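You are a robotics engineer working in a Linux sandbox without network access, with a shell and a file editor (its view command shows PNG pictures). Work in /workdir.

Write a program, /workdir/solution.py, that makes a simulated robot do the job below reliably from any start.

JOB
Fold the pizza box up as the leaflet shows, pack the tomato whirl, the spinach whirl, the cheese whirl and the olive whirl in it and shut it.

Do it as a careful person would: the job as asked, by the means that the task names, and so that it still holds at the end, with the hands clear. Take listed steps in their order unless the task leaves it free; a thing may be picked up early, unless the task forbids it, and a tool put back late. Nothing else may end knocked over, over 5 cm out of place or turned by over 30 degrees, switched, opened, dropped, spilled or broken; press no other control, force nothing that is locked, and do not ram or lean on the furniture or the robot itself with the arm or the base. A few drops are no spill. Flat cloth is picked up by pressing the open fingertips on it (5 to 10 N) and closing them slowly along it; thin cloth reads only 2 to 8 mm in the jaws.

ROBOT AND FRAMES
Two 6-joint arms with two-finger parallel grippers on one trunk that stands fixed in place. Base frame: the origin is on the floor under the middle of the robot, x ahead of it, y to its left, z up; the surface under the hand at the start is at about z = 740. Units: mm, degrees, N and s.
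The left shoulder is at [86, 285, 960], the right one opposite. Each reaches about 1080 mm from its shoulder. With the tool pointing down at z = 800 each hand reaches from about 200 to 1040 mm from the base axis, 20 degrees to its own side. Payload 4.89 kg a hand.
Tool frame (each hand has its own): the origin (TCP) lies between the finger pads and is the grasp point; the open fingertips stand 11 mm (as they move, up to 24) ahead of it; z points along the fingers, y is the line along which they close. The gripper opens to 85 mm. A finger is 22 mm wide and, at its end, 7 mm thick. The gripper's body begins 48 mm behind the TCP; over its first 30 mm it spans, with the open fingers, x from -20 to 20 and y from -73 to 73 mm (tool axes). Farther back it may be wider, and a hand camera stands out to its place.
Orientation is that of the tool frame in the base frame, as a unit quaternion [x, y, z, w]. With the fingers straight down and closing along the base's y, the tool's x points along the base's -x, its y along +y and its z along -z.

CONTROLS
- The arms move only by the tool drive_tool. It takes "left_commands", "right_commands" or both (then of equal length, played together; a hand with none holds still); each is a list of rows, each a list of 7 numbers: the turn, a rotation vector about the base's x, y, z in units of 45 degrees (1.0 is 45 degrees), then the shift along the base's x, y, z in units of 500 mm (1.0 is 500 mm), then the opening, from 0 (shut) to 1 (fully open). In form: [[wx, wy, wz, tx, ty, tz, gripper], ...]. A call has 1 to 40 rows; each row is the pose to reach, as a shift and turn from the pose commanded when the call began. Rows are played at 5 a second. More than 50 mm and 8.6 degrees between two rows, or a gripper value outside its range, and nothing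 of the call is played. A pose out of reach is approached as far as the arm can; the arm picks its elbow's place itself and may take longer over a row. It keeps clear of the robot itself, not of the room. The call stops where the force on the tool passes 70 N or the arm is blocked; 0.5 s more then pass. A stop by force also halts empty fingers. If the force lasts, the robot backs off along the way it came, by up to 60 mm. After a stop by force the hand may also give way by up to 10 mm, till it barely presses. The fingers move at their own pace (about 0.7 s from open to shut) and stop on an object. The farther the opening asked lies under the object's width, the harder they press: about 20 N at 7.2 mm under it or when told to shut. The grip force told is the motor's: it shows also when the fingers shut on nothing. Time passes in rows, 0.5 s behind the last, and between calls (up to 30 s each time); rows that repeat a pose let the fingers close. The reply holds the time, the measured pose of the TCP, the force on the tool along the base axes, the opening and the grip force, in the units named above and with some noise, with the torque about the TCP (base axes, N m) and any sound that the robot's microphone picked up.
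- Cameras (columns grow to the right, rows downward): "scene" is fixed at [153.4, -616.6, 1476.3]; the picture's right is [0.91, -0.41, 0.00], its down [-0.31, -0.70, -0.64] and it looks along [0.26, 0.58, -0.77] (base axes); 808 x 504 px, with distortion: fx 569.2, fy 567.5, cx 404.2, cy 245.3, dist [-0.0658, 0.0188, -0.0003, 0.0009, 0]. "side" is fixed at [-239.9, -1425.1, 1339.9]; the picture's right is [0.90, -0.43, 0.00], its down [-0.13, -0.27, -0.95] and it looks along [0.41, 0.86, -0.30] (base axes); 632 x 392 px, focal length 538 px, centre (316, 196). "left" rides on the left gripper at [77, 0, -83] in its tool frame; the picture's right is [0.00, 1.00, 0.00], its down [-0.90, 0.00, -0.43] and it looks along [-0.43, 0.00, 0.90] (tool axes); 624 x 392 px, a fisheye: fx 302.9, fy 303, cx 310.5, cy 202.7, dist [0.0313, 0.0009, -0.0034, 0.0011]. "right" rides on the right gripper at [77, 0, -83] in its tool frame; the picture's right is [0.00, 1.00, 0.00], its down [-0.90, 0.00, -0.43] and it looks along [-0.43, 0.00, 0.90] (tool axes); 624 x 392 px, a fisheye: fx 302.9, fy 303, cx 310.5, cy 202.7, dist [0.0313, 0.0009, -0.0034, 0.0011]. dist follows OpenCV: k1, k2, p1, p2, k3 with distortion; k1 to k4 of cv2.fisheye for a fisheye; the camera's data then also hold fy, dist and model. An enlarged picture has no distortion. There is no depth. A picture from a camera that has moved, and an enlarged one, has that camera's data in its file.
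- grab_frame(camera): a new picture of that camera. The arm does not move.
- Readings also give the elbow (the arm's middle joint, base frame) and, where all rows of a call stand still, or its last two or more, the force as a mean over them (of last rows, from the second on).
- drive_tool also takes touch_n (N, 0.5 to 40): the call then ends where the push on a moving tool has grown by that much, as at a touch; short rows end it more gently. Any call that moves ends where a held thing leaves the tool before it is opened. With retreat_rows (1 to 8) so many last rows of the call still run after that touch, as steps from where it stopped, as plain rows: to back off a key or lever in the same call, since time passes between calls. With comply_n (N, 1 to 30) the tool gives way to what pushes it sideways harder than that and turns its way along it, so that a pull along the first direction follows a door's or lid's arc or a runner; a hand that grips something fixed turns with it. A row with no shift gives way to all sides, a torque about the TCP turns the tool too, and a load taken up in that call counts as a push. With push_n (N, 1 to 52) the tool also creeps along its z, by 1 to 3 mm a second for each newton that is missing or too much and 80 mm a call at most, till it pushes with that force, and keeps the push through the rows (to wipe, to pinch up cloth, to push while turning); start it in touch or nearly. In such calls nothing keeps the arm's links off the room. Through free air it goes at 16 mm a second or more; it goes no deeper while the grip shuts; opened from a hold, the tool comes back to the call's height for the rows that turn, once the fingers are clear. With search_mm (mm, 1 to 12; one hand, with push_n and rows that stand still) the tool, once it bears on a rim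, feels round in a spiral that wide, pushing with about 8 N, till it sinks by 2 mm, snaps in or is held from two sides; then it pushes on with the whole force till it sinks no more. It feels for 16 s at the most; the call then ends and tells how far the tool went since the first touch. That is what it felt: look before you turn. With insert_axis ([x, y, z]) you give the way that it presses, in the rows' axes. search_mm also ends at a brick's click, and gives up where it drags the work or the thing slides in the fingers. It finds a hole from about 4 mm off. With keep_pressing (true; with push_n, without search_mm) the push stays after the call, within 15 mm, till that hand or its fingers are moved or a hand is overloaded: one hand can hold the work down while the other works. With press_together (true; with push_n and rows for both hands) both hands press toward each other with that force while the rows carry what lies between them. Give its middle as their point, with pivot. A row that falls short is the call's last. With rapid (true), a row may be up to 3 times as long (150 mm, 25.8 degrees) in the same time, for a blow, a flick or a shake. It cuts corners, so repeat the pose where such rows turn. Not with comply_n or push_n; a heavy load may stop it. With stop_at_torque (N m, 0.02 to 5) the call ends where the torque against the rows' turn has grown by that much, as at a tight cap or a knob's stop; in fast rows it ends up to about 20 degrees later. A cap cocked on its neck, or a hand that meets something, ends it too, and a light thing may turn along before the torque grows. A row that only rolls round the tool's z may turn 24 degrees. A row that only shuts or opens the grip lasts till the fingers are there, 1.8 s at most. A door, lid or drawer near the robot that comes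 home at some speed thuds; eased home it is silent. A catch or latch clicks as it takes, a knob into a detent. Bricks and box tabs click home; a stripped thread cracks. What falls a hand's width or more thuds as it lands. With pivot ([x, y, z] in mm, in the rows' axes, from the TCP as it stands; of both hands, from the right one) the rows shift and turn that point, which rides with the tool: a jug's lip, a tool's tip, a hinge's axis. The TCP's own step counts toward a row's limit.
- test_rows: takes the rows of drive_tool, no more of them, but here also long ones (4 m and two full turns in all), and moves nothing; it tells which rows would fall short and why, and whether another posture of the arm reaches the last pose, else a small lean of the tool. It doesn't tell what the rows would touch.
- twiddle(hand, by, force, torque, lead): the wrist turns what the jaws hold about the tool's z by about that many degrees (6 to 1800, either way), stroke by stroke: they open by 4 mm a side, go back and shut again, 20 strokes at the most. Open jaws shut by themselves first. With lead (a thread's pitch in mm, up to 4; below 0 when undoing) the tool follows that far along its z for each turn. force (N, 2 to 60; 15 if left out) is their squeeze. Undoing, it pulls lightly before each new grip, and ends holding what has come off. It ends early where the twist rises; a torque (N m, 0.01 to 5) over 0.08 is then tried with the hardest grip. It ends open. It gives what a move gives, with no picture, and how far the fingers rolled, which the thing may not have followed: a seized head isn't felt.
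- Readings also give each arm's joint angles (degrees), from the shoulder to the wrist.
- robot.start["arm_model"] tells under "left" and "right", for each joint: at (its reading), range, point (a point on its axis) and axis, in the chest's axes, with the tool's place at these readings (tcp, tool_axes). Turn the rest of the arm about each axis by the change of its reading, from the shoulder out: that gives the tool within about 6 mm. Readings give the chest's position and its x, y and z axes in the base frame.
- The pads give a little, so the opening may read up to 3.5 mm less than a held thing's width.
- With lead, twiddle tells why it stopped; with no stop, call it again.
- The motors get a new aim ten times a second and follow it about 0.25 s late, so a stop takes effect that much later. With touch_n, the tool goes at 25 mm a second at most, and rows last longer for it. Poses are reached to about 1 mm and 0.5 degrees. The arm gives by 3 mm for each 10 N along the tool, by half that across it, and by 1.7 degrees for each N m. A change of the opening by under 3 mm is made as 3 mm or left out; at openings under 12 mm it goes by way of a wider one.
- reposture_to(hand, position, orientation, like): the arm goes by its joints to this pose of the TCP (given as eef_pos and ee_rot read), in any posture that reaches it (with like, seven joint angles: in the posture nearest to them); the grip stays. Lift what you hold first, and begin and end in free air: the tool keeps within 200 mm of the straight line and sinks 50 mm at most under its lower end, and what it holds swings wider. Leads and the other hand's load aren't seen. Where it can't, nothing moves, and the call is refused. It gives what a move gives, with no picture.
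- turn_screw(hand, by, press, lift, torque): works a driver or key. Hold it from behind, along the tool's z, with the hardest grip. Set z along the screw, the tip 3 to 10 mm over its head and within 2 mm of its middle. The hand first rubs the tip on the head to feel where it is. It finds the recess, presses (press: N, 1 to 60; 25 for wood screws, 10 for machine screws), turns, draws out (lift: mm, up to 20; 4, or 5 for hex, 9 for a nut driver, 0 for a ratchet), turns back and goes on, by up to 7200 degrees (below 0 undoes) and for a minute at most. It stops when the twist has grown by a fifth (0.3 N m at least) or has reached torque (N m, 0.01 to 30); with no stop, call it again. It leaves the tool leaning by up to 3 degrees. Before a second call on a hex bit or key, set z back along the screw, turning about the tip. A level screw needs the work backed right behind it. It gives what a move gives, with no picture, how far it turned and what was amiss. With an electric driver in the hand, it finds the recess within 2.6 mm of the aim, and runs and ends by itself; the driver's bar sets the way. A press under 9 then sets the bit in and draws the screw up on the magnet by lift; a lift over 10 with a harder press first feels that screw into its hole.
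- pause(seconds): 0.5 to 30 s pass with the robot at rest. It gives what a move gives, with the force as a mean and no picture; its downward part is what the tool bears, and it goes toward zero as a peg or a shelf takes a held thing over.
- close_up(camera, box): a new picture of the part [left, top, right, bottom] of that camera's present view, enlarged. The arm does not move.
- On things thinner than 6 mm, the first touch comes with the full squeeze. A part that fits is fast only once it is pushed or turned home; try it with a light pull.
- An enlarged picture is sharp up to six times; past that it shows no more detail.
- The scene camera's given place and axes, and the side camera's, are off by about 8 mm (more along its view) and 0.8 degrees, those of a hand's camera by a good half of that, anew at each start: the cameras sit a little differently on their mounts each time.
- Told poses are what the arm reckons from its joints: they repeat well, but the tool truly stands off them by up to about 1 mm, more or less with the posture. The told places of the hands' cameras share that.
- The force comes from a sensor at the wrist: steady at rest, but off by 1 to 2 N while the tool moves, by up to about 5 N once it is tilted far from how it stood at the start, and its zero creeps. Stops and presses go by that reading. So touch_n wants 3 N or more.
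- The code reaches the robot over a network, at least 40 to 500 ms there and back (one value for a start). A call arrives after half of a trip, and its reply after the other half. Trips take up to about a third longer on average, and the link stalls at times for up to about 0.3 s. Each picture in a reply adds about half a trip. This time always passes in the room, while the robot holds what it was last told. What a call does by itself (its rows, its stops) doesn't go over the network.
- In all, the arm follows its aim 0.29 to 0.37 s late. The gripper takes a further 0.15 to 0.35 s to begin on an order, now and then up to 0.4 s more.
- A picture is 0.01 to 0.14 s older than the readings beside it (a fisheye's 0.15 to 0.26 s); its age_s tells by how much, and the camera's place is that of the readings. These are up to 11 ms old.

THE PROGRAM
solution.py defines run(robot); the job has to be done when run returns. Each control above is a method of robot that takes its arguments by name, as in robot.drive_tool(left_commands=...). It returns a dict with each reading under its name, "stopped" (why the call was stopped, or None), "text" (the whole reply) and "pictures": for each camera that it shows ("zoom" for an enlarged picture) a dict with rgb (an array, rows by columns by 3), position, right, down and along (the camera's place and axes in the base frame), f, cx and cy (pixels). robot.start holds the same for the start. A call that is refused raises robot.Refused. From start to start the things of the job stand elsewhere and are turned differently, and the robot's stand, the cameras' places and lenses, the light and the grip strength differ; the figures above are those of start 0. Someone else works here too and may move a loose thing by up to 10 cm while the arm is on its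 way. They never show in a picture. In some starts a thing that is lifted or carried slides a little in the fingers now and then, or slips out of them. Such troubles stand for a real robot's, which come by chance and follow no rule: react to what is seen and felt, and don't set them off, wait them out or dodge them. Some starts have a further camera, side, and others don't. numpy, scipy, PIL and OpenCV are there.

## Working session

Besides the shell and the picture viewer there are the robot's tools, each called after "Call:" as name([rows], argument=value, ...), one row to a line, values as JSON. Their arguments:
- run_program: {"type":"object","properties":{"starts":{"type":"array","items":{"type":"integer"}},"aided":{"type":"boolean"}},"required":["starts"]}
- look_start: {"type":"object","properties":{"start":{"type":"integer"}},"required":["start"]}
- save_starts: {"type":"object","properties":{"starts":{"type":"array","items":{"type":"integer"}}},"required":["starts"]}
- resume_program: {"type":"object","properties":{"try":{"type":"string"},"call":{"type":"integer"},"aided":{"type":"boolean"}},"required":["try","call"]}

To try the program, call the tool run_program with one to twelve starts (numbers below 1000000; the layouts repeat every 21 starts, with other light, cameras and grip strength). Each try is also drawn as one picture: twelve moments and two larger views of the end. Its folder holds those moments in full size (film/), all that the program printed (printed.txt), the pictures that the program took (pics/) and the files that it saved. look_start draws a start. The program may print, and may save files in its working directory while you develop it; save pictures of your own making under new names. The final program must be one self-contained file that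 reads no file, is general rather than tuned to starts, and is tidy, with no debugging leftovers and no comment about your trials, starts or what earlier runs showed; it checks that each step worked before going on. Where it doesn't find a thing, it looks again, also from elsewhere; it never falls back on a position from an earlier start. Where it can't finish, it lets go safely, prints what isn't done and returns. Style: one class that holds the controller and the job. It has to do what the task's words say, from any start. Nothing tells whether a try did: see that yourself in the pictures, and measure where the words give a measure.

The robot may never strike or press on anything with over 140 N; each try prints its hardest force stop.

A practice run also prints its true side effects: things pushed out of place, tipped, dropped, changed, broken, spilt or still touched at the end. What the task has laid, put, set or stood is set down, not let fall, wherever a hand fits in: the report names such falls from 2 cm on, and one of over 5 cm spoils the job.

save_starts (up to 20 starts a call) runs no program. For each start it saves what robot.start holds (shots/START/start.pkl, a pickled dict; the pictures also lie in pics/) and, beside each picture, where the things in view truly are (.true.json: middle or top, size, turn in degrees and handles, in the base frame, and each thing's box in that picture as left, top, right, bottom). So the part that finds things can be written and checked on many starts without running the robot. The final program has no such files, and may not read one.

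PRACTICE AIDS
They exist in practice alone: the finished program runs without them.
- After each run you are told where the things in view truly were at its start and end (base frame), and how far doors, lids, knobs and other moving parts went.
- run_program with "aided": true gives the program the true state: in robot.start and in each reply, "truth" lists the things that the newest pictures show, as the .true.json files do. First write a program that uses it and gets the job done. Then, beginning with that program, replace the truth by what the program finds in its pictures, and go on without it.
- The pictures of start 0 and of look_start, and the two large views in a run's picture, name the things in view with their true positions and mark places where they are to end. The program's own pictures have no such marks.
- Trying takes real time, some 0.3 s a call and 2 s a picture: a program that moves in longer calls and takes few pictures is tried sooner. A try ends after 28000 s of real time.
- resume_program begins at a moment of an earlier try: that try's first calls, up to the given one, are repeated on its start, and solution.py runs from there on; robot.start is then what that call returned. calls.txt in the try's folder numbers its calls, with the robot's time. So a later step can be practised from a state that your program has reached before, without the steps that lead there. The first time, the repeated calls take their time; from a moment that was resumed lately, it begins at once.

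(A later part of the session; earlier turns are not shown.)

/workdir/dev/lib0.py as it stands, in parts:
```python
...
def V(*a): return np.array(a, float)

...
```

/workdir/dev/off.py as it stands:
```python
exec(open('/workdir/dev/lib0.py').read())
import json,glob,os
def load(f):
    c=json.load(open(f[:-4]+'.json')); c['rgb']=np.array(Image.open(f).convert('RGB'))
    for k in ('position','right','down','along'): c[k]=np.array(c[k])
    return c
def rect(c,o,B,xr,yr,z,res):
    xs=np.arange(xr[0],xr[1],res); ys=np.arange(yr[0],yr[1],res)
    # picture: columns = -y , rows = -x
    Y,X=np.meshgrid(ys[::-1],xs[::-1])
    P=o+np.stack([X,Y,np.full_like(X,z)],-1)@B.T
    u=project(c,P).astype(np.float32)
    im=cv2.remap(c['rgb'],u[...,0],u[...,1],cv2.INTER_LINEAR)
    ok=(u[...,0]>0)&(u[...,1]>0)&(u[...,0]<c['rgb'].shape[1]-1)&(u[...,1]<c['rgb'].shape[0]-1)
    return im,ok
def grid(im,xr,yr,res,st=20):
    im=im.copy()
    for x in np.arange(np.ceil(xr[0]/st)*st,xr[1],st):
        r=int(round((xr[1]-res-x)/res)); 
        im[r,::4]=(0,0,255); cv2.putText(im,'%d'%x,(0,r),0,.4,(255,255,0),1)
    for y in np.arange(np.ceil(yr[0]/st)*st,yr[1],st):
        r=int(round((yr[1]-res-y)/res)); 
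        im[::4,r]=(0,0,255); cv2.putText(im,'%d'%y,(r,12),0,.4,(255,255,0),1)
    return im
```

```bash
cd /workdir; cat > dev/t4.py <<'EOF'
exec(open('/workdir/dev/off.py').read())
st=pickle.load(open('shots/5/start.pkl','rb')); am=st['arm_model']['right']
idx=[0,1,3,4,5,6]
def fk(q,am=am):
    R=np.eye(3);t=np.zeros(3);ax=[];pt=[]
    for i in idx:
        a=np.array(am['axis'][i]);a/=np.linalg.norm(a);p=np.array(am['point'][i])
        ax.append(R@a);pt.append(R@p+t)
        Ri=Rot.from_rotvec(a*np.radians(q[i]-am['at'][i])).as_matrix()
        t=t+R@(p-Ri@p);R=R@Ri
    P=R@np.array(am['tcp'])+t
    J=np.array([np.r_[np.cross(a,P-p),a] for a,p in zip(ax,pt)]).T
    return P+V(0,0,960),R@np.array(am['tool_axes']).T,J
D=pickle.load(open('runs/012_start5/comp.pkl','rb'))
np.set_printoptions(precision=2)
A=[];b=[]
for d in D:
    P,R,J=fk(d['q'])
    dx=np.r_[d['pose'][0]-d['cmd'][0],Rot.from_matrix(d['pose'][1]@d['cmd'][1].T).as_rotvec()]
    w=np.r_[d['f'],d['t']*1000]
    tau=J.T@w/1000; dq=np.degrees(np.linalg.solve(J,dx))
    print(P-d['pose'][0],'dx',dx[:3],np.degrees(dx[3:]),'F',d['f'],'\n    tau',tau,'dq',dq)
    A.append(tau);b.append(dq)
A=np.array(A);b=np.array(b)
print((A*b).sum(0)/(A*A).sum(0))
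for h in ('left','right'):
  for s in (0,5,11):
    am=pickle.load(open(f'shots/{s}/start.pkl','rb'))['arm_model'][h]
    q=np.zeros(7)
    R=np.eye(3);t=np.zeros(3);o=[]
    for i in idx:
        a=np.array(am['axis'][i]);a/=np.linalg.norm(a);p=np.array(am['point'][i])
        o.append((R@a,R@p+t))
        Ri=Rot.from_rotvec(a*np.radians(q[i]-am['at'][i])).as_matrix()
        t=t+R@(p-Ri@p);R=R@Ri
    if s==0:
        for a,p in o: print(a,p)
    print(h,s,R@np.array(am['tcp'])+t,(R@np.array(am['tool_axes']).T).ravel())
EOF
python3 dev/t4.py
```

```text
[0.48 0.39 0.48] dx [-0.2  0.1  0.2] [ 0.   -0.11  0.11] F [ 0.  -0.4  0.7] 
    tau [-0.17 -0.31 -0.27  0.08  0.05 -0.01] dq [-0.02 -0.06  0.11  0.15 -0.05 -0.14]
[-0.13  0.21 -0.41] dx [0.  0.  4.2] [ 0.   -0.11  0.11] F [-2.4  0.9 10.7] 
    tau [ 0.28 -4.19 -1.46  0.4   0.06 -0.01] dq [-0.03 -0.67 -0.   -0.57 -0.05 -0.14]
[ 0.11  0.   -0.77] dx [ 0.   0.1 10.1] [-0.11 -0.11  0.11] F [-5.4  2.6 26.9] 
    tau [  0.87 -10.54  -3.81   1.01   0.09  -0.  ] dq [ 0.04 -1.58 -0.11 -1.54  0.06 -0.07]
[ 0.22 -0.19 -1.05] dx [-3.6  0.  10.1] [-0.11  0.11  0.11] F [-16.    1.2  28.9] 
    tau [-0.4  -9.71  0.95 -1.    1.41 -0.01] dq [-0.11 -1.84  0.3  -1.6   0.15 -0.22]
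[ 0.23 -0.06 -0.37] dx [ 5.8 -0.1 10.2] [-0.11 -1.15  0.11] F [12.4  2.3 22.7] 
    tau [  1.8  -12.16 -12.55   4.89  -1.92   0.01] dq [ 0.1  -1.22 -0.31 -0.44 -0.37 -0.01]
[-0.16  0.5  -0.55] dx [ 1.2 -4.8 10. ] [-0.92 -0.23  0.11] F [ -3.7 -11.8  24.1] 
    tau [ -5.61 -10.97  -7.57   2.74   3.27  -0.05] dq [-0.1  -1.36 -0.23 -1.02  0.75 -0.22]
[ 0.53 -0.25 -0.19] dx [ 1.1  4.5 10. ] [ 0.57 -0.23  0.  ] F [-0.6 14.9 26.5] 
    tau [  6.76 -10.14  -3.18   0.68  -3.55   0.08] dq [ 0.25 -1.57 -0.18 -1.77 -0.62  0.25]
[-0.08 -0.15 -0.78] dx [ 1.2 -0.2 10. ] [-0.11 -0.11  0.  ] F [-3.   1.9 26. ] 
    tau [  0.65 -10.69  -5.07   1.57  -0.01   0.05] dq [ 0.07 -1.46 -0.3  -1.61  0.06  0.07]
[-0.12  0.32 -0.19] dx [0.1 0.3 0.1] [ 0.   -0.11  0.11] F [0.4 0.  0. ] 
    tau [ 0.02 -0.   -0.15  0.02  0.01  0.  ] dq [ 0.01 -0.02  0.07  0.15 -0.05 -0.1 ]
[ 0.2  -0.99  0.07] dx [0.  0.6 0. ] [-0.16  0.04  0.1 ] F [-0.2 -0.3 -0.1] 
    tau [-0.23  0.1   0.09 -0.04  0.05 -0.03] dq [ 0.09  0.01 -0.03 -0.02  0.16 -0.01]
[ 0.99 -0.57  0.58] dx [-0.3  0.5  4.2] [-0.06  0.1   0.1 ] F [-2.5 -0.1  7.4] 
    tau [-0.2  -5.55 -2.3   0.02  0.1  -0.03] dq [ 0.05 -0.29 -0.11 -0.48  0.08 -0.05]
[ 0.49 -0.43 -1.5 ] dx [-0.4  0.5 10.2] [-0.1  -0.06  0.1 ] F [-6.3  0.6 18.2] 
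    tau [  0.15 -13.71  -5.64   0.11   0.16  -0.02] dq [ 0.05 -0.8   0.03 -0.69  0.08 -0.05]
[ 0.85 -1.09 -0.72] dx [-0.8  0.  10.3] [-0.06  0.1   0.26] F [-10.7   1.1  18.3] 
    tau [  0.33 -13.05  -4.05  -0.93   0.29  -0.05] dq [ 0.01 -0.77 -0.08 -0.94  0.08 -0.25]
[ 0.16  0.15 -0.46] dx [ 4.6  0.  10.3] [-0.41 -0.9   0.1 ] F [ 8.9  0.2 15.1] 
    tau [  0.73 -14.37 -10.55   3.76  -0.53  -0.03] dq [ 0.13 -0.48 -0.39  0.1   0.19  0.02]
[ 0.49  0.67 -0.21] dx [ 0.4 -4.1 10.1] [-0.5  -0.29  0.  ] F [-5.7 -8.1 17.8] 
    tau [ -7.11 -14.02  -6.62   0.84   2.23  -0.03] dq [-0.15 -0.75  0.03 -0.33  0.42 -0.15]
[ 0.14 -0.48 -0.79] dx [ 0.8  4.1 10.3] [ 0.27 -0.24  0.1 ] F [-3.4 10.1 18. ] 
    tau [  8.19 -13.77  -5.91   0.34  -2.19   0.09] dq [ 0.19 -0.75 -0.06 -0.64 -0.32  0.09]
[ 0.41 -0.88 -0.97] dx [ 0.8 -0.8 10.2] [-0.18 -0.37  0.  ] F [-3.8  0.1 17.5] 
    tau [ -0.18 -13.74  -6.45   0.77   0.27   0.03] dq [-0.01 -0.77  0.06 -0.31  0.09 -0.02]
[ 0.18 -0.37  0.26] dx [ 0.  -0.2  0. ] [ 0.06 -0.1   0.1 ] F [-0.1 -0.4 -0.3] 
    tau [-0.34  0.22  0.11  0.    0.06  0.  ] dq [-0.04 -0.05  0.13  0.16 -0.08 -0.14]
[ 0.03  0.09  0.02 -0.16  0.18  2.4 ]
[ 0.  0. -1.] [ 60. 420.   0.]
[0. 1. 0.] [ 59.96 282.01   0.  ]
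[0. 1. 0.] [ 60.01 413.01 424.96]
[-0. -1.  0.] [ 59.96 412.97 816.96]
[ 1. -0. -0.] [ 59.9  285.99 816.96]
[ 0.  1. -0.] [159.92 185.91 816.96]
left 0 [159.86  43.91 816.91] [-1.  0. -0.  0. -0. -1. -0. -1.  0.]
left 5 [160.    43.96 816.95] [-1. -0.  0. -0.  0. -1.  0. -1. -0.]
left 11 [160.    43.86 816.96] [-1.  0. -0.  0. -0. -1. -0. -1.  0.]
[0. 0. 1.] [  60. -420.    0.]
[-0.  1.  0.] [  59.95 -282.      0.  ]
[-0.  1.  0.] [  60.   -412.97  425.04]
[ 0. -1. -0.] [  59.97 -413.03  817.  ]
[-1. -0. -0.] [  59.97 -285.95  817.  ]
[-0.  1. -0.] [ 159.94 -185.91  816.99]
right 0 [159.97 -43.91 816.96] [-1. -0. -0. -0.  0.  1. -0.  1. -0.]
right 5 [160.08 -43.98 817.08] [-1. -0.  0.  0.  0.  1. -0.  1. -0.]
right 11 [159.89 -44.04 817.07] [-1. -0. -0. -0.  0.  1. -0.  1. -0.]
```

```bash
cd /workdir && ls && cat dev/lib0.py && cat dev/lib1.py && cat dev/e5.py
```

```text
dev
last.sh
m.png
m_leaf.png
m_scene0.png
m_scene1.png
mk.sh
pics
r_a.png
r_b.png
r_c.png
runs
shots
solution.py
start0
import numpy as np, cv2, pickle, time
from scipy.spatial.transform import Rotation as Rot, Slerp
from PIL import Image
np.set_printoptions(precision=1, suppress=True, linewidth=200)
DOWN = Rot.from_quat([0, 1, 0, 0]).as_matrix()
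def rx(a): return Rot.from_euler('x', a, degrees=True).as_matrix()
def ry(a): return Rot.from_euler('y', a, degrees=True).as_matrix()
def rz(a): return Rot.from_euler('z', a, degrees=True).as_matrix()
def V(*a): return np.array(a, float)

class Dev:
    def __init__(s, robot):
        s.robot = robot; s.last = robot.start; s.cmd = {}; s.grip = {}; s.T = {}
        for h in ('left', 'right'):
            s.sync(h); s.grip[h] = min(85., s.last[h + '_opening'])
        s.note(robot.start); s.n = 0
    def note(s, r):
        if 'left_eef_pos' in r: s.last = r
        for t in r.get('truth') or []: s.T[t['name'].replace('pizza box ', '')] = t
        return r
    def pose(s, h): return np.array(s.last[h + '_eef_pos'], float), Rot.from_quat(s.last[h + '_ee_rot']).as_matrix()
    def sync(s, h): s.cmd[h] = s.pose(h)
    def force(s, h): return np.array(s.last[h + '_wrist_force'])
    def frame(s):
        b = s.T['pizza box']
        ls = [s.T[n] for n in ('front wall',) if n in s.T]
        s.o = V(b['centre'][0], b['centre'][1], 740); s.B = rz(b['yaw'] - 180)
    def W(s, p): return s.o + s.B @ np.array(p, float)
    def L(s, p): return s.B.T @ (np.array(p, float) - s.o)
    def rows(s, h, way, step, turn):
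        p0, R0 = s.cmd[h]; g0 = s.grip[h]; out = []
        p, R, g = p0, R0, g0
        for w in way:
            p1 = np.array(w[0], float); R1 = R if w[1] is None else w[1]; g1 = g if len(w) < 3 or w[2] is None else w[2]
            rv = Rot.from_matrix(R1 @ R.T).as_rotvec()
            n = max(1, int(np.ceil(max(np.linalg.norm(p1 - p) / step, np.degrees(np.linalg.norm(rv)) / turn) - 1e-6)))
            for i in range(1, n + 1):
                out.append((p + (p1 - p) * i / n, Rot.from_rotvec(rv * i / n).as_matrix() @ R, g1))
            p, R, g = p1, R1, g1
        return out
    def go(s, left=None, right=None, step=40, turn=8, **kw):
        seq = {h: s.rows(h, w, step, turn) for h, w in (('left', left), ('right', right)) if w}
        n = max(len(v) for v in seq.values())
        for v in seq.values(): v += [v[-1]] * (n - len(v))
        for k in range(0, n, 40):
            args = {}
            for h, v in seq.items():
                p0, R0 = s.cmd[h]
                args[h + '_commands'] = [[*(Rot.from_matrix(R @ R0.T).as_rotvec() / (np.pi / 4)).tolist(), *((p - p0) / 500).tolist(), float(np.clip(g / 85, 0, 1))] for p, R, g in v[k:k + 40]]
            r = s.note(s.robot.drive_tool(**args, **kw))
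            for h, v in seq.items():
                e = v[k:k + 40][-1]; s.cmd[h] = e[:2]; s.grip[h] = e[2]
                if r['stopped'] or 'push_n' in kw: s.sync(h)
            if r['stopped']: print('STOPPED', r['stopped']); break
        return r
    def jump(s, h, p, R, like=None):
        kw = {} if like is None else dict(like=like)
        r = s.note(s.robot.reposture_to(hand=h, position=list(map(float, p)), orientation=Rot.from_matrix(R).as_quat().tolist(), **kw))
        s.cmd[h] = (np.array(p, float), R); return r
    def pic(s, cam, name=None, box=None):
        r = s.note(s.robot.grab_frame(camera=cam) if box is None else s.robot.close_up(camera=cam, box=[int(b) for b in box]))
        p = r['pictures']['zoom' if box is not None else cam]
        if name: Image.fromarray(p['rgb']).save(name + '.png')
        return p
    def zoom(s, cam, P, size, name=None):
        c = s.robot.start['pictures'][cam] if cam in ('scene', 'side') and cam in s.robot.start.get('pictures', {}) else s.pic(cam)
        u = project(c, np.array([P]))[0]; w = size * c['f'] / np.linalg.norm(P - c['position']) / 2
        H, Wd = c['rgb'].shape[:2]
        return s.pic(cam, name, [max(0, u[0] - w), max(0, u[1] - w * .63), min(Wd, u[0] + w), min(H, u[1] + w * .63)])
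    def ang(s, *names):
        return {n: t['now'] for n, t in s.T.items() if 'now' in t and (not names or n in names) and (names or abs(t['now']) > .4)}

def project(c, P):
    d = np.asarray(P, float) - c['position']
    x, y, z = d @ np.array(c['right']), d @ np.array(c['down']), d @ np.array(c['along'])
    k = c.get('dist'); fy = c.get('fy', c['f'])
    if c.get('model') == 'fisheye':
        r = np.hypot(x, y) + 1e-9; t = np.arctan2(r, z); t2 = t * t
        td = t * (1 + t2 * (k[0] + t2 * (k[1] + t2 * (k[2] + t2 * k[3]))))
        a, b = x / r * td, y / r * td
    else:
        a, b = x / z, y / z
        if k is not None:
            r2 = a * a + b * b; m = 1 + r2 * (k[0] + r2 * (k[1] + r2 * k[4]))
            a, b = a * m + 2 * k[2] * a * b + k[3] * (r2 + 2 * a * a), b * m + k[2] * (r2 + 2 * b * b) + 2 * k[3] * a * b
    return np.stack([c['f'] * a + c['cx'], fy * b + c['cy']], -1)

def tip_ahead(g):
    """How far the finger ends stand ahead of the TCP at this opening."""
    return 23.9 - 13 * (np.clip(g, 0, 85) / 85) ** 2.6
def tcp_for(point, R, local): return np.array(point, float) - R @ np.array(local, float)

PIV = {'front wall': (0, 86.5), 'back wall': (0, -86.5), 'left side': (81.5, 0), 'right side': (-81.5, 0), 'pizza box': (0, 0)}
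def sd(a): return np.sin(np.radians(a))
def cd(a): return np.cos(np.radians(a))
TIP = 23.9
class Box(Dev):
    def frame(s, quiet=True):
        now = {t['name'].replace('pizza box ', ''): t for t in s.truth}
        a, b = [], []
        for n, q in PIV.items():
            if n in now: a.append(q); b.append(now[n].get('pivot', now[n]['centre'])[:2])
        if len(a) < 3: print('few truths', list(now)); 
        if not a: return
        a, b = np.array(a, float), np.array(b, float); am, bm = a.mean(0), b.mean(0)
        H = (a - am).T @ (b - bm); yaw = np.degrees(np.arctan2(H[0, 1] - H[1, 0], H[0, 0] + H[1, 1]))
        if len(a) < 3: yaw = s.T['pizza box']['yaw'] - 180
        s.yaw = yaw; s.B = rz(yaw); s.o = V(*(bm - s.B[:2, :2] @ am), 740)
    def note(s, r):
        if r.get('truth'): s.truth = r['truth']
        return Dev.note(s, r)
    def tool(s, yaw, lx=0, ly=0):
        """camera toward box direction yaw; body leaning toward +X by lx, +Y by ly."""
        return s.B @ ry(lx) @ rx(-ly) @ rz(yaw - 180) @ DOWN
    def P(s, p, R, loc=(0, 0, TIP), g=None): return (tcp_for(s.W(p), R, loc), R, g)
    def tip(s, h, loc=(0, 0, TIP)):
        p, R = s.pose(h); return s.L(p + R @ V(*loc))
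    def log(s, *a, h=None, loc=(0, 0, TIP)):
        o0 = s.o.copy(), s.B.copy(), s.yaw
        s.frame(); o1, y1 = s.o, s.yaw; s.o, s.B, s.yaw = o0
        out = [*a]
        for k in ('left', 'right') if h is None else (h,): out += [k[0], s.tip(k, loc), s.B.T @ s.force(k)]
        ang = {t['name'][10:].replace('left ', 'L').replace('right ', 'R').replace(' ', ''): t['now'] for t in s.truth if abs(t.get('now', 0)) > .6}
        if hasattr(s, 'show'): ang = {k: v for k, v in ang.items() if any(x in k for x in s.show)}
        snd = [l for l in s.last['text'].split('\n') if 'heard' in l or 'sound' in l or 'click' in l]
        print(*out, ' '.join('%s=%.0f' % kv for kv in sorted(ang.items())), 'box', s.L(o1)[:2], '%.1f' % (y1 - s.yaw), 't%.0f' % s.last['time_s'], *snd)
    def hold(s, h, p, R, force=45, g=0):
        s.go(**{h: [s.P((p[0], p[1], 70), R, g=g), s.P((p[0], p[1], 6), R, g=g)]})
        sh = V(60, 420 if h == 'left' else -420, 0); u = s.W((p[0], p[1], 0)) - sh; u[2] = 0; u /= np.linalg.norm(u)
        p0 = s.cmd[h][0]
        s.go(**{h: [(p0 - u * force * .11 * min(1, i / 5), R) for i in range(1, 9)]}, push_n=force, keep_pressing=True)
    def unhold(s, h, up=80):
        p, R = s.cmd[h]
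        s.go(**{h: [(p + V(0, 0, 15), R), (p + V(0, 0, up), R)]}); s.sync(h)
    def fold_side(s, h, sg, y, R, top=112):
        """sg: +1 far side, -1 near side."""
        face = 11 * np.sign((s.B.T @ R[:, 0])[0] * -sg); loc = (face, 0, TIP)
        def Q(r, z): return s.P((sg * (81.5 + r), y, z), R, loc, 0)
        s.go(**{h: [Q(56, 70), Q(56, 4)]})
        s.go(**{h: [Q(56, -4)]}, step=2, touch_n=3); z0 = s.tip(h, loc)[2]; s.log('table', h=h, loc=loc)
        I = 11
        s.go(**{h: [Q(56, z0 + .2), Q(48.3 - I, z0 + .2)]}, step=5); s.log('push', h=h, loc=loc)
        for a0 in (0, 16, 32):
            s.go(**{h: [Q((48.3 - I + a / 12) * cd(a), z0 + (48.3 - I + a / 12) * sd(a) + min(a / 4, 3)) for a in range(a0 + 4, a0 + 17, 4)]}); s.log('arc', a0 + 16, s.L(s.cmd[h][0] + R @ loc), h=h, loc=loc)
        assert s.T['left side' if sg > 0 else 'right side']['now'] > 30
        s.go(**{h: [Q(40, 33), Q(48, 25), Q(54, 15), Q(54, 3)]}); s.log('free', h=h, loc=loc)
        s.go(**{h: [Q(48.3 * cd(a) - 2, 3 + 32 * (a - 25) / 65) for a in range(25, 91, 8)]}); s.log('up', h=h, loc=loc)
        for t in top if isinstance(top, tuple) else (top,):
            r = -33.5 * np.tan(np.radians(t - 90)) + 1.5 / cd(t - 90)
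            s.go(**{h: [Q(r - 2, 35)]}, step=5); s.log('over', t, h=h, loc=loc)
            s.go(**{h: [Q(25, 35)]}, step=6); s.log('free', h=h, loc=loc)
        s.go(**{h: [Q(25, 80)]})
    def fold_ear(s, h, sx, sy, R, top=110):
        c = V(sx * 81.5, sy * 83.2); hull = np.array([(s.B.T @ R @ V(a, b, 0))[:2] for a, b in ((11, 5.5), (-11, 5.5), (11, -5.5), (-11, -5.5), (7, 12), (-7, 12), (7, -12), (-7, -12))])
        def Q(a, z=22, r=38):
            u = V(-sx * sd(a), sy * cd(a)); n = V(sx * cd(a), sy * sd(a))
            return s.P((*(c + r * u + n * (1.5 + (hull @ -n).max())), z), R, g=0)
        s.go(**{h: [Q(-22, 80), Q(-22)]})
        s.go(**{h: [Q(a) for a in range(-10, 61, 10)]}); s.log('ear60', h=h)
        s.go(**{h: [Q(a) for a in np.linspace(70, top, 5)]}); s.log('ear', top, h=h)
        s.go(**{h: [Q(a) for a in np.linspace(top, 65, 5)] + [Q(65, 80)]}); s.log('free', h=h)
def run(robot):
    d=Box(robot); d.frame()
    RL=d.tool(90,0,12); RR=d.tool(180,0,-5)
    d.go(left=[d.P((20,55,150),RL,g=0)],right=[d.P((-140,-30,150),RR,g=0)])
    d.hold('left',(20,55),RL); d.log('hold'); d.frame()
    d.show=['Rside']
    d.fold_side('right',-1,-30,RR,top=(95,105,112))
    d.unhold('left'); d.frame()
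    d.hold('left',(-20,55),RL); d.log('hold'); d.frame()
    RR=d.tool(180,0,-12); d.go(right=[d.P((-100,-80,120),RR),d.P((137,-60,120),RR)])
    d.show=['side']
    d.fold_side('right',1,-55,RR,top=112)
    d.frame(); RR=d.tool(-90,0,0)
    d.show=['side','back']
    d.fold_ear('right',1,-1,RR)
    d.fold_ear('right',-1,-1,RR)
    d.go(right=[d.P((0,-150,120),RR)])
    d.unhold('left',120); d.frame()
    RL=d.tool(90); RR=d.tool(-90,0,-10)
    d.go(left=[d.P((100,130,120),RL)],right=[d.P((0,-40,120),RR)])
    d.hold('right',(0,-40),RR); d.log('hold'); d.frame()
    d.show=['side','front']
    d.fold_ear('left',1,1,RL)
    d.fold_ear('left',-1,1,RL)
    d.zoom('scene',d.W((0,0,20)),400)
```

View /workdir/start0/pics/000_scene.png

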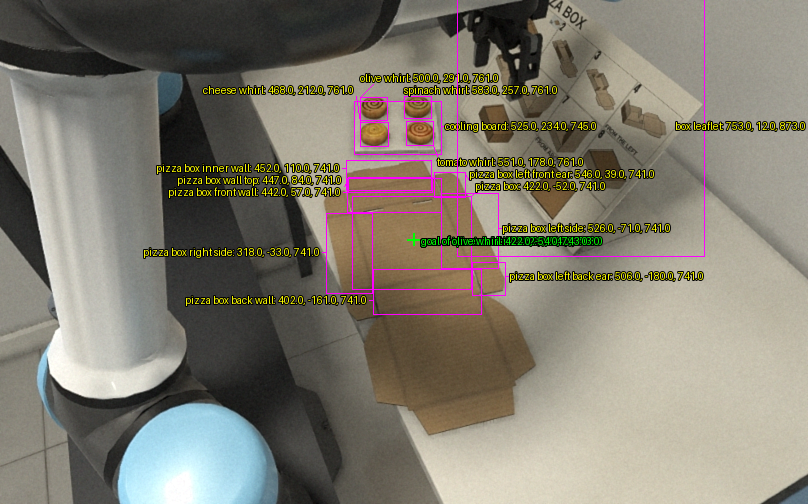

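View /workdir/m_leaf.png

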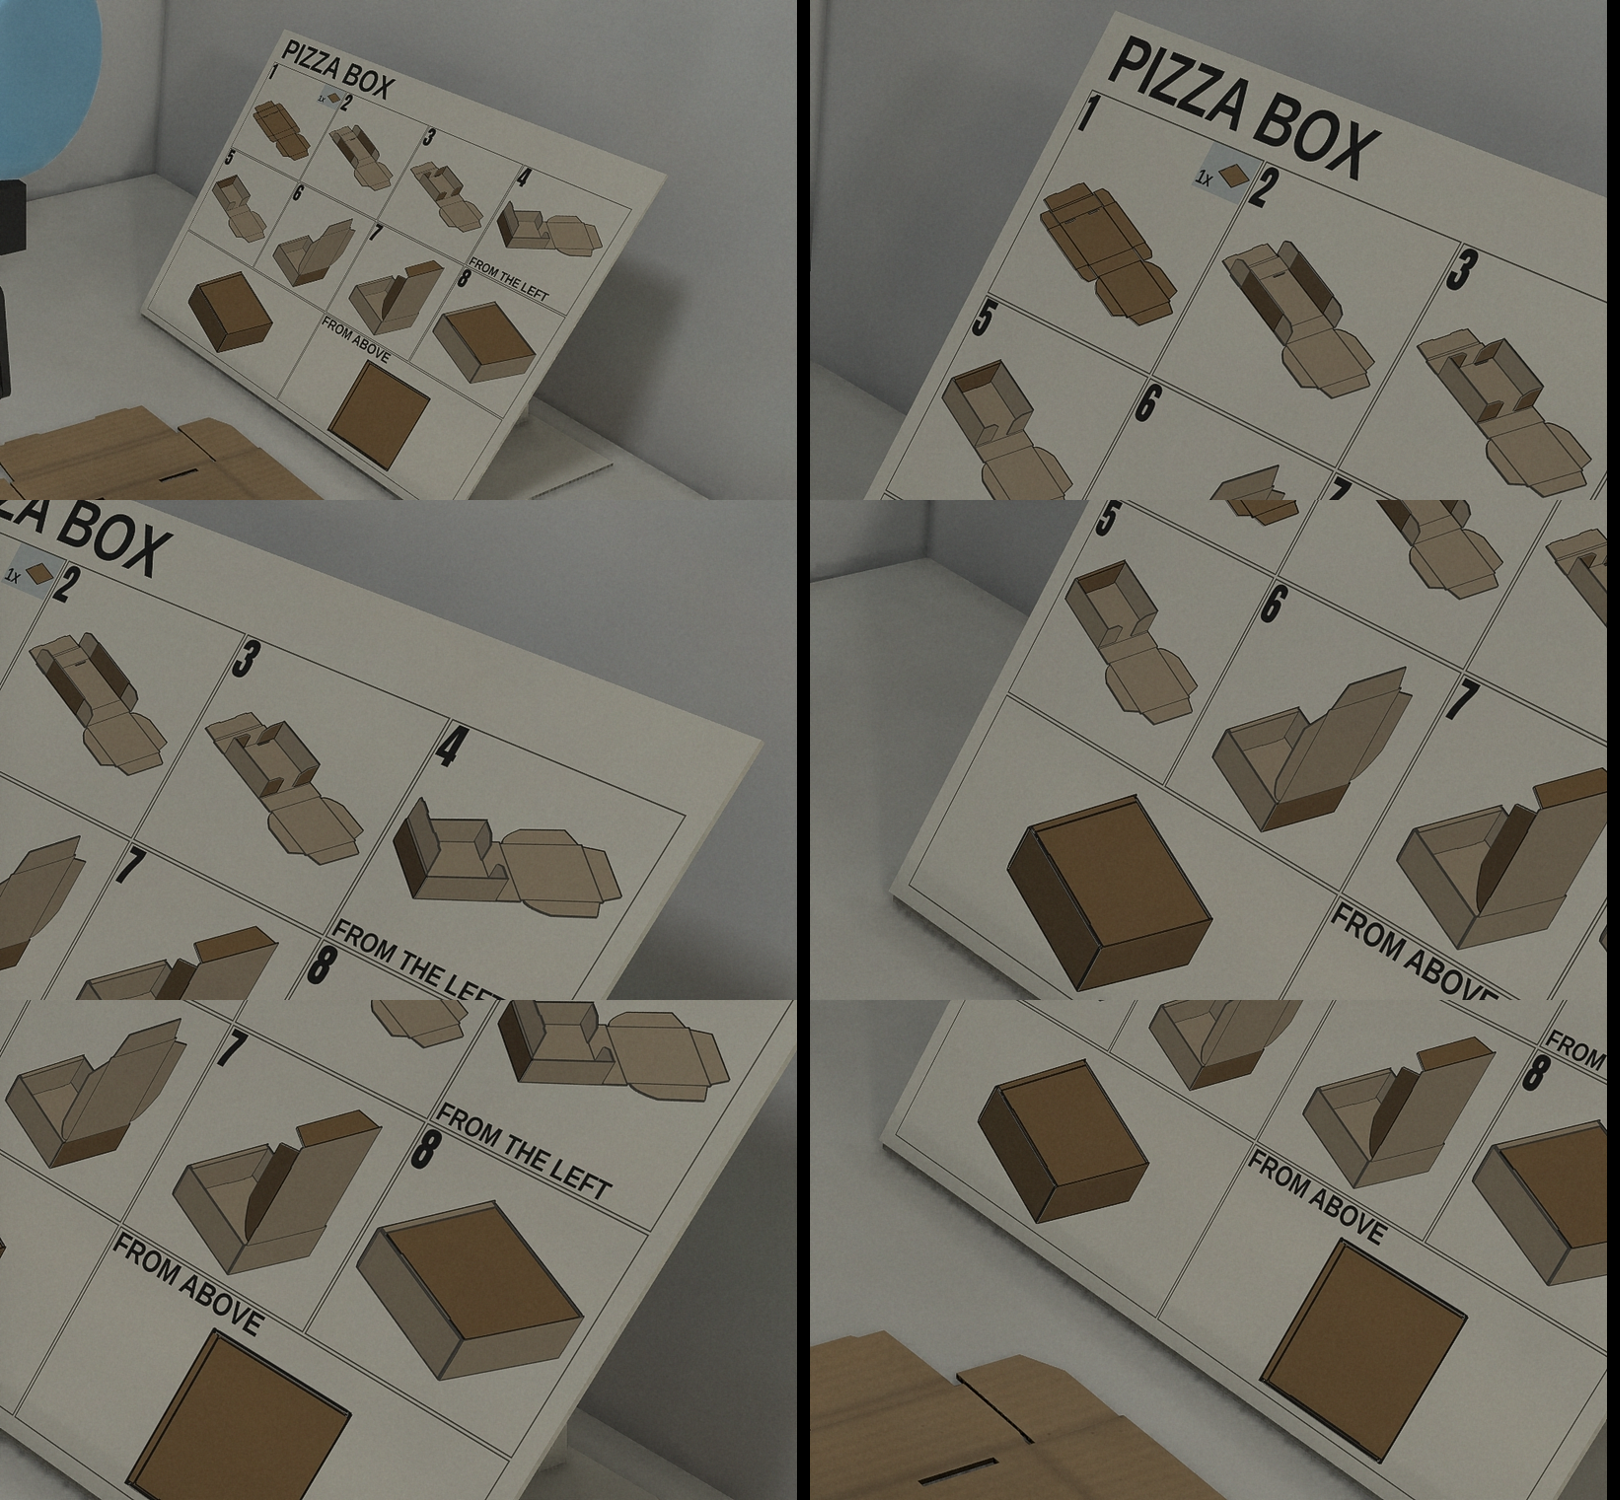

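```bash
cd /workdir && python3 -c "
from PIL import Image
for f in ['r_a','r_b','r_c','m_scene0','m_scene1']: print(f, Image.open(f+'.png').size)"; cat dev/off.py; cat dev/t4.py; cat dev/e6.py; ls runs; cat mk.sh last.sh; cat shots/5/pics/*scene*.true.json | head -150
```

```text
r_a (960, 1200)
r_b (960, 1200)
r_c (960, 1200)
m_scene0 (1818, 1512)
m_scene1 (1818, 1512)
exec(open('/workdir/dev/lib0.py').read())
import json,glob,os
def load(f):
    c=json.load(open(f[:-4]+'.json')); c['rgb']=np.array(Image.open(f).convert('RGB'))
    for k in ('position','right','down','along'): c[k]=np.array(c[k])
    return c
def rect(c,o,B,xr,yr,z,res):
    xs=np.arange(xr[0],xr[1],res); ys=np.arange(yr[0],yr[1],res)
    # picture: columns = -y , rows = -x
    Y,X=np.meshgrid(ys[::-1],xs[::-1])
    P=o+np.stack([X,Y,np.full_like(X,z)],-1)@B.T
    u=project(c,P).astype(np.float32)
    im=cv2.remap(c['rgb'],u[...,0],u[...,1],cv2.INTER_LINEAR)
    ok=(u[...,0]>0)&(u[...,1]>0)&(u[...,0]<c['rgb'].shape[1]-1)&(u[...,1]<c['rgb'].shape[0]-1)
    return im,ok
def grid(im,xr,yr,res,st=20):
    im=im.copy()
    for x in np.arange(np.ceil(xr[0]/st)*st,xr[1],st):
        r=int(round((xr[1]-res-x)/res)); 
        im[r,::4]=(0,0,255); cv2.putText(im,'%d'%x,(0,r),0,.4,(255,255,0),1)
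    for y in np.arange(np.ceil(yr[0]/st)*st,yr[1],st):
        r=int(round((yr[1]-res-y)/res)); 
        im[::4,r]=(0,0,255); cv2.putText(im,'%d'%y,(r,12),0,.4,(255,255,0),1)
    return im
exec(open('/workdir/dev/off.py').read())
st=pickle.load(open('shots/5/start.pkl','rb')); am=st['arm_model']['right']
idx=[0,1,3,4,5,6]
def fk(q,am=am):
    R=np.eye(3);t=np.zeros(3);ax=[];pt=[]
    for i in idx:
        a=np.array(am['axis'][i]);a/=np.linalg.norm(a);p=np.array(am['point'][i])
        ax.append(R@a);pt.append(R@p+t)
        Ri=Rot.from_rotvec(a*np.radians(q[i]-am['at'][i])).as_matrix()
        t=t+R@(p-Ri@p);R=R@Ri
    P=R@np.array(am['tcp'])+t
    J=np.array([np.r_[np.cross(a,P-p),a] for a,p in zip(ax,pt)]).T
    return P+V(0,0,960),R@np.array(am['tool_axes']).T,J
D=pickle.load(open('runs/012_start5/comp.pkl','rb'))
np.set_printoptions(precision=2)
A=[];b=[]
for d in D:
    P,R,J=fk(d['q'])
    dx=np.r_[d['pose'][0]-d['cmd'][0],Rot.from_matrix(d['pose'][1]@d['cmd'][1].T).as_rotvec()]
    w=np.r_[d['f'],d['t']*1000]
    tau=J.T@w/1000; dq=np.degrees(np.linalg.solve(J,dx))
    print(P-d['pose'][0],'dx',dx[:3],np.degrees(dx[3:]),'F',d['f'],'\n    tau',tau,'dq',dq)
    A.append(tau);b.append(dq)
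A=np.array(A);b=np.array(b)
print((A*b).sum(0)/(A*A).sum(0))
for h in ('left','right'):
  for s in (0,5,11):
    am=pickle.load(open(f'shots/{s}/start.pkl','rb'))['arm_model'][h]
    q=np.zeros(7)
    R=np.eye(3);t=np.zeros(3);o=[]
    for i in idx:
        a=np.array(am['axis'][i]);a/=np.linalg.norm(a);p=np.array(am['point'][i])
        o.append((R@a,R@p+t))
        Ri=Rot.from_rotvec(a*np.radians(q[i]-am['at'][i])).as_matrix()
        t=t+R@(p-Ri@p);R=R@Ri
    if s==0:
        for a,p in o: print(a,p)
    print(h,s,R@np.array(am['tcp'])+t,(R@np.array(am['tool_axes']).T).ravel())
def run(robot):
    d=Box(robot); d.frame(); data=[]
    def rec(h):
        data.append(dict(h=h,cmd=d.cmd[h],pose=d.pose(h),f=d.force(h),t=np.array(d.last[h+'_ft_torque']),q=np.array(d.last[h+'_joint angles'])))
    for xy,R in (((520,-480),DOWN),((900,-480),rz(60)@DOWN)):
        p=V(*xy,763.9)
        d.go(right=[(V(*xy,950),R,0),(p+V(0,0,5),R,0)]); d.go(right=[(p+V(0,0,5),R)]*2); rec('right')
        for dd in ((0,0,-4),(0,0,-10),(5,0,-10),(-5,0,-10),(0,5,-10),(0,-5,-10),(0,0,-10),(0,0,5)):
            d.go(right=[(p+V(*dd),R)]*3); rec('right'); print(dd,d.pose('right')[0]-p,d.force('right'))
        d.go(right=[(p+V(0,0,100),R)])
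    pickle.dump(data,open('comp.pkl','wb'))
    # friction of the finger on card, and of card on the table
    RL=d.tool(90,0,12); RR=d.tool(180,0,0)
    d.go(left=[d.P((20,55,150),RL,g=0)],right=[d.P((0,-200,150),RR,g=0)])
    d.hold('left',(20,55),RL); d.log('hold')
    d.go(right=[d.P((0,-200,8),RR),d.P((0,-200,0),RR)],step=30); d.log('press',h='right')
    for k in range(1,6):
        d.go(right=[d.P((0,-200+2.5*k,0),RR)]*2); d.log('slide',h='right')
    for k in range(1,4):
        d.go(right=[d.P((0,-187.5+10*k,0),RR)],step=2); d.log('slide fast',h='right')
003_start0
004_start10
005_start1
006_start1
007_start1
008_start1
009_start1
010_start5
011_start5
012_start5
#!/bin/bash
cat /workdir/dev/lib0.py "$@" > /workdir/solution.py
#!/bin/bash
# prints the part of the newest try's log that the tool's reply leaves out
d=$(ls -d /workdir/runs/* | tail -1); echo $d; tail -1 $d/calls.txt; head -c -2500 $d/printed.txt | cut -c1-260
{"time_s": 0.0, "things": [{"name": "pizza box", "centre": [621.0, -59.0, 741.0], "size": [163.0, 173.0, 3.0], "yaw": 176.0, "tilt": 0, "foot_top_z": [740.0, 743.0], "box": [381, 239, 493, 319]}, {"name": "tomato whirl", "centre": [577.0, 349.0, 761.0], "size": [54.0, 54.0, 23.0], "yaw": 125.0, "tilt": 0, "foot_top_z": [750.0, 773.0], "box": [328, 165, 350, 182]}, {"name": "pizza box inside", "top": [621.0, -61.0, 743.0], "size": [136.0, 136.0], "yaw": 176.0}, {"name": "spinach whirl", "centre": [626.0, 279.0, 761.0], "size": [54.0, 54.0, 23.0], "yaw": -165.0, "tilt": 0, "foot_top_z": [750.0, 773.0], "box": [357, 173, 380, 192]}, {"name": "cheese whirl", "centre": [651.0, 401.0, 761.0], "size": [54.0, 54.0, 23.0], "yaw": -95.0, "tilt": 0, "foot_top_z": [750.0, 773.0], "box": [349, 148, 369, 165]}, {"name": "olive whirl", "centre": [700.0, 330.0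, 761.0], "size": [54.0, 54.0, 23.0], "yaw": -25.0, "tilt": 0, "foot_top_z": [750.0, 773.0], "box": [376, 156, 398, 173]}, {"name": "cooling board", "centre": [638.0, 340.0, 745.0], "size": [160.0, 170.0, 10.0], "yaw": 125.0, "tilt": 0, "foot_top_z": [740.0, 750.0], "box": [319, 154, 407, 201]}, {"name": "pizza box right side", "centre": [516.0, -52.0, 741.0], "moves": "turns", "axis": [0.07, 1.0, 0.0], "pivot": [540.0, -54.0, 741.0], "now": 0.0, "shut_open": [90.0, 0.0], "box": [360, 260, 415, 327]}, {"name": "pizza box right back ear", "centre": [509.0, -162.0, 741.0], "handles": [[512.0, -183.0, 741.0]], "moves": "turns", "axis": [-1.0, 0.07, 0.0], "pivot": [510.0, -135.0, 741.0], "now": 0.0, "shut_open": [90.0, 0.0], "box": [391, 318, 425, 348]}, {"name": "pizza box back wall", "centre": [614.0, -170.0, 741.0], "moves": "turns", "axis": [-1.0, 0.07, 0.0], "pivot": [616.0, -146.0, 741.0], "now": -0.0, "shut_open": [90.0, 0.0], "box": [415, 293, 506, 340]}, {"name": "pizza box right front ear", "centre": [524.0, 60.0, 741.0], "handles": [[530.0, 82.0, 741.0]], "moves": "turns", "axis": [1.0, -0.07, 0.0], "pivot": [521.0, 31.0, 741.0], "now": -0.0, "shut_open": [90.0, 0.0], "box": [355, 243, 380, 266]}, {"name": "pizza box front wall", "centre": [629.0, 51.0, 741.0], "moves": "turns", "axis": [1.0, -0.07, 0.0], "pivot": [627.0, 27.0, 741.0], "now": -0.0, "shut_open": [90.0, 0.0], "box": [372, 225, 452, 259]}, {"name": "pizza box wall top", "centre": [631.0, 78.0, 741.0], "moves": "turns", "axis": [1.0, -0.07, 0.0], "pivot": [631.0, 75.0, 741.0], "now": -0.0, "shut_open": [90.0, 0.0], "box": [373, 225, 441, 244]}, {"name": "pizza box left side", "centre": [727.0, -67.0, 741.0], "moves": "turns", "axis": [-0.07, -1.0, 0.0], "pivot": [703.0, -65.0, 741.0], "now": 0.0, "shut_open":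 [90.0, 0.0], "box": [453, 234, 513, 292]}, {"name": "pizza box inner wall", "centre": [633.0, 105.0, 741.0], "handles": [[634.0, 121.0, 741.0]], "moves": "turns", "axis": [1.0, -0.07, 0.0], "pivot": [631.0, 82.0, 741.0], "now": 0.0, "shut_open": [90.0, 0.0], "box": [368, 213, 439, 243]}, {"name": "pizza box left back ear", "centre": [719.0, -177.0, 741.0], "handles": [[708.0, -196.0, 741.0]], "moves": "turns", "axis": [-1.0, 0.07, 0.0], "pivot": [722.0, -150.0, 741.0], "now": 0.0, "shut_open": [90.0, 0.0], "box": [493, 285, 524, 312]}]}
```

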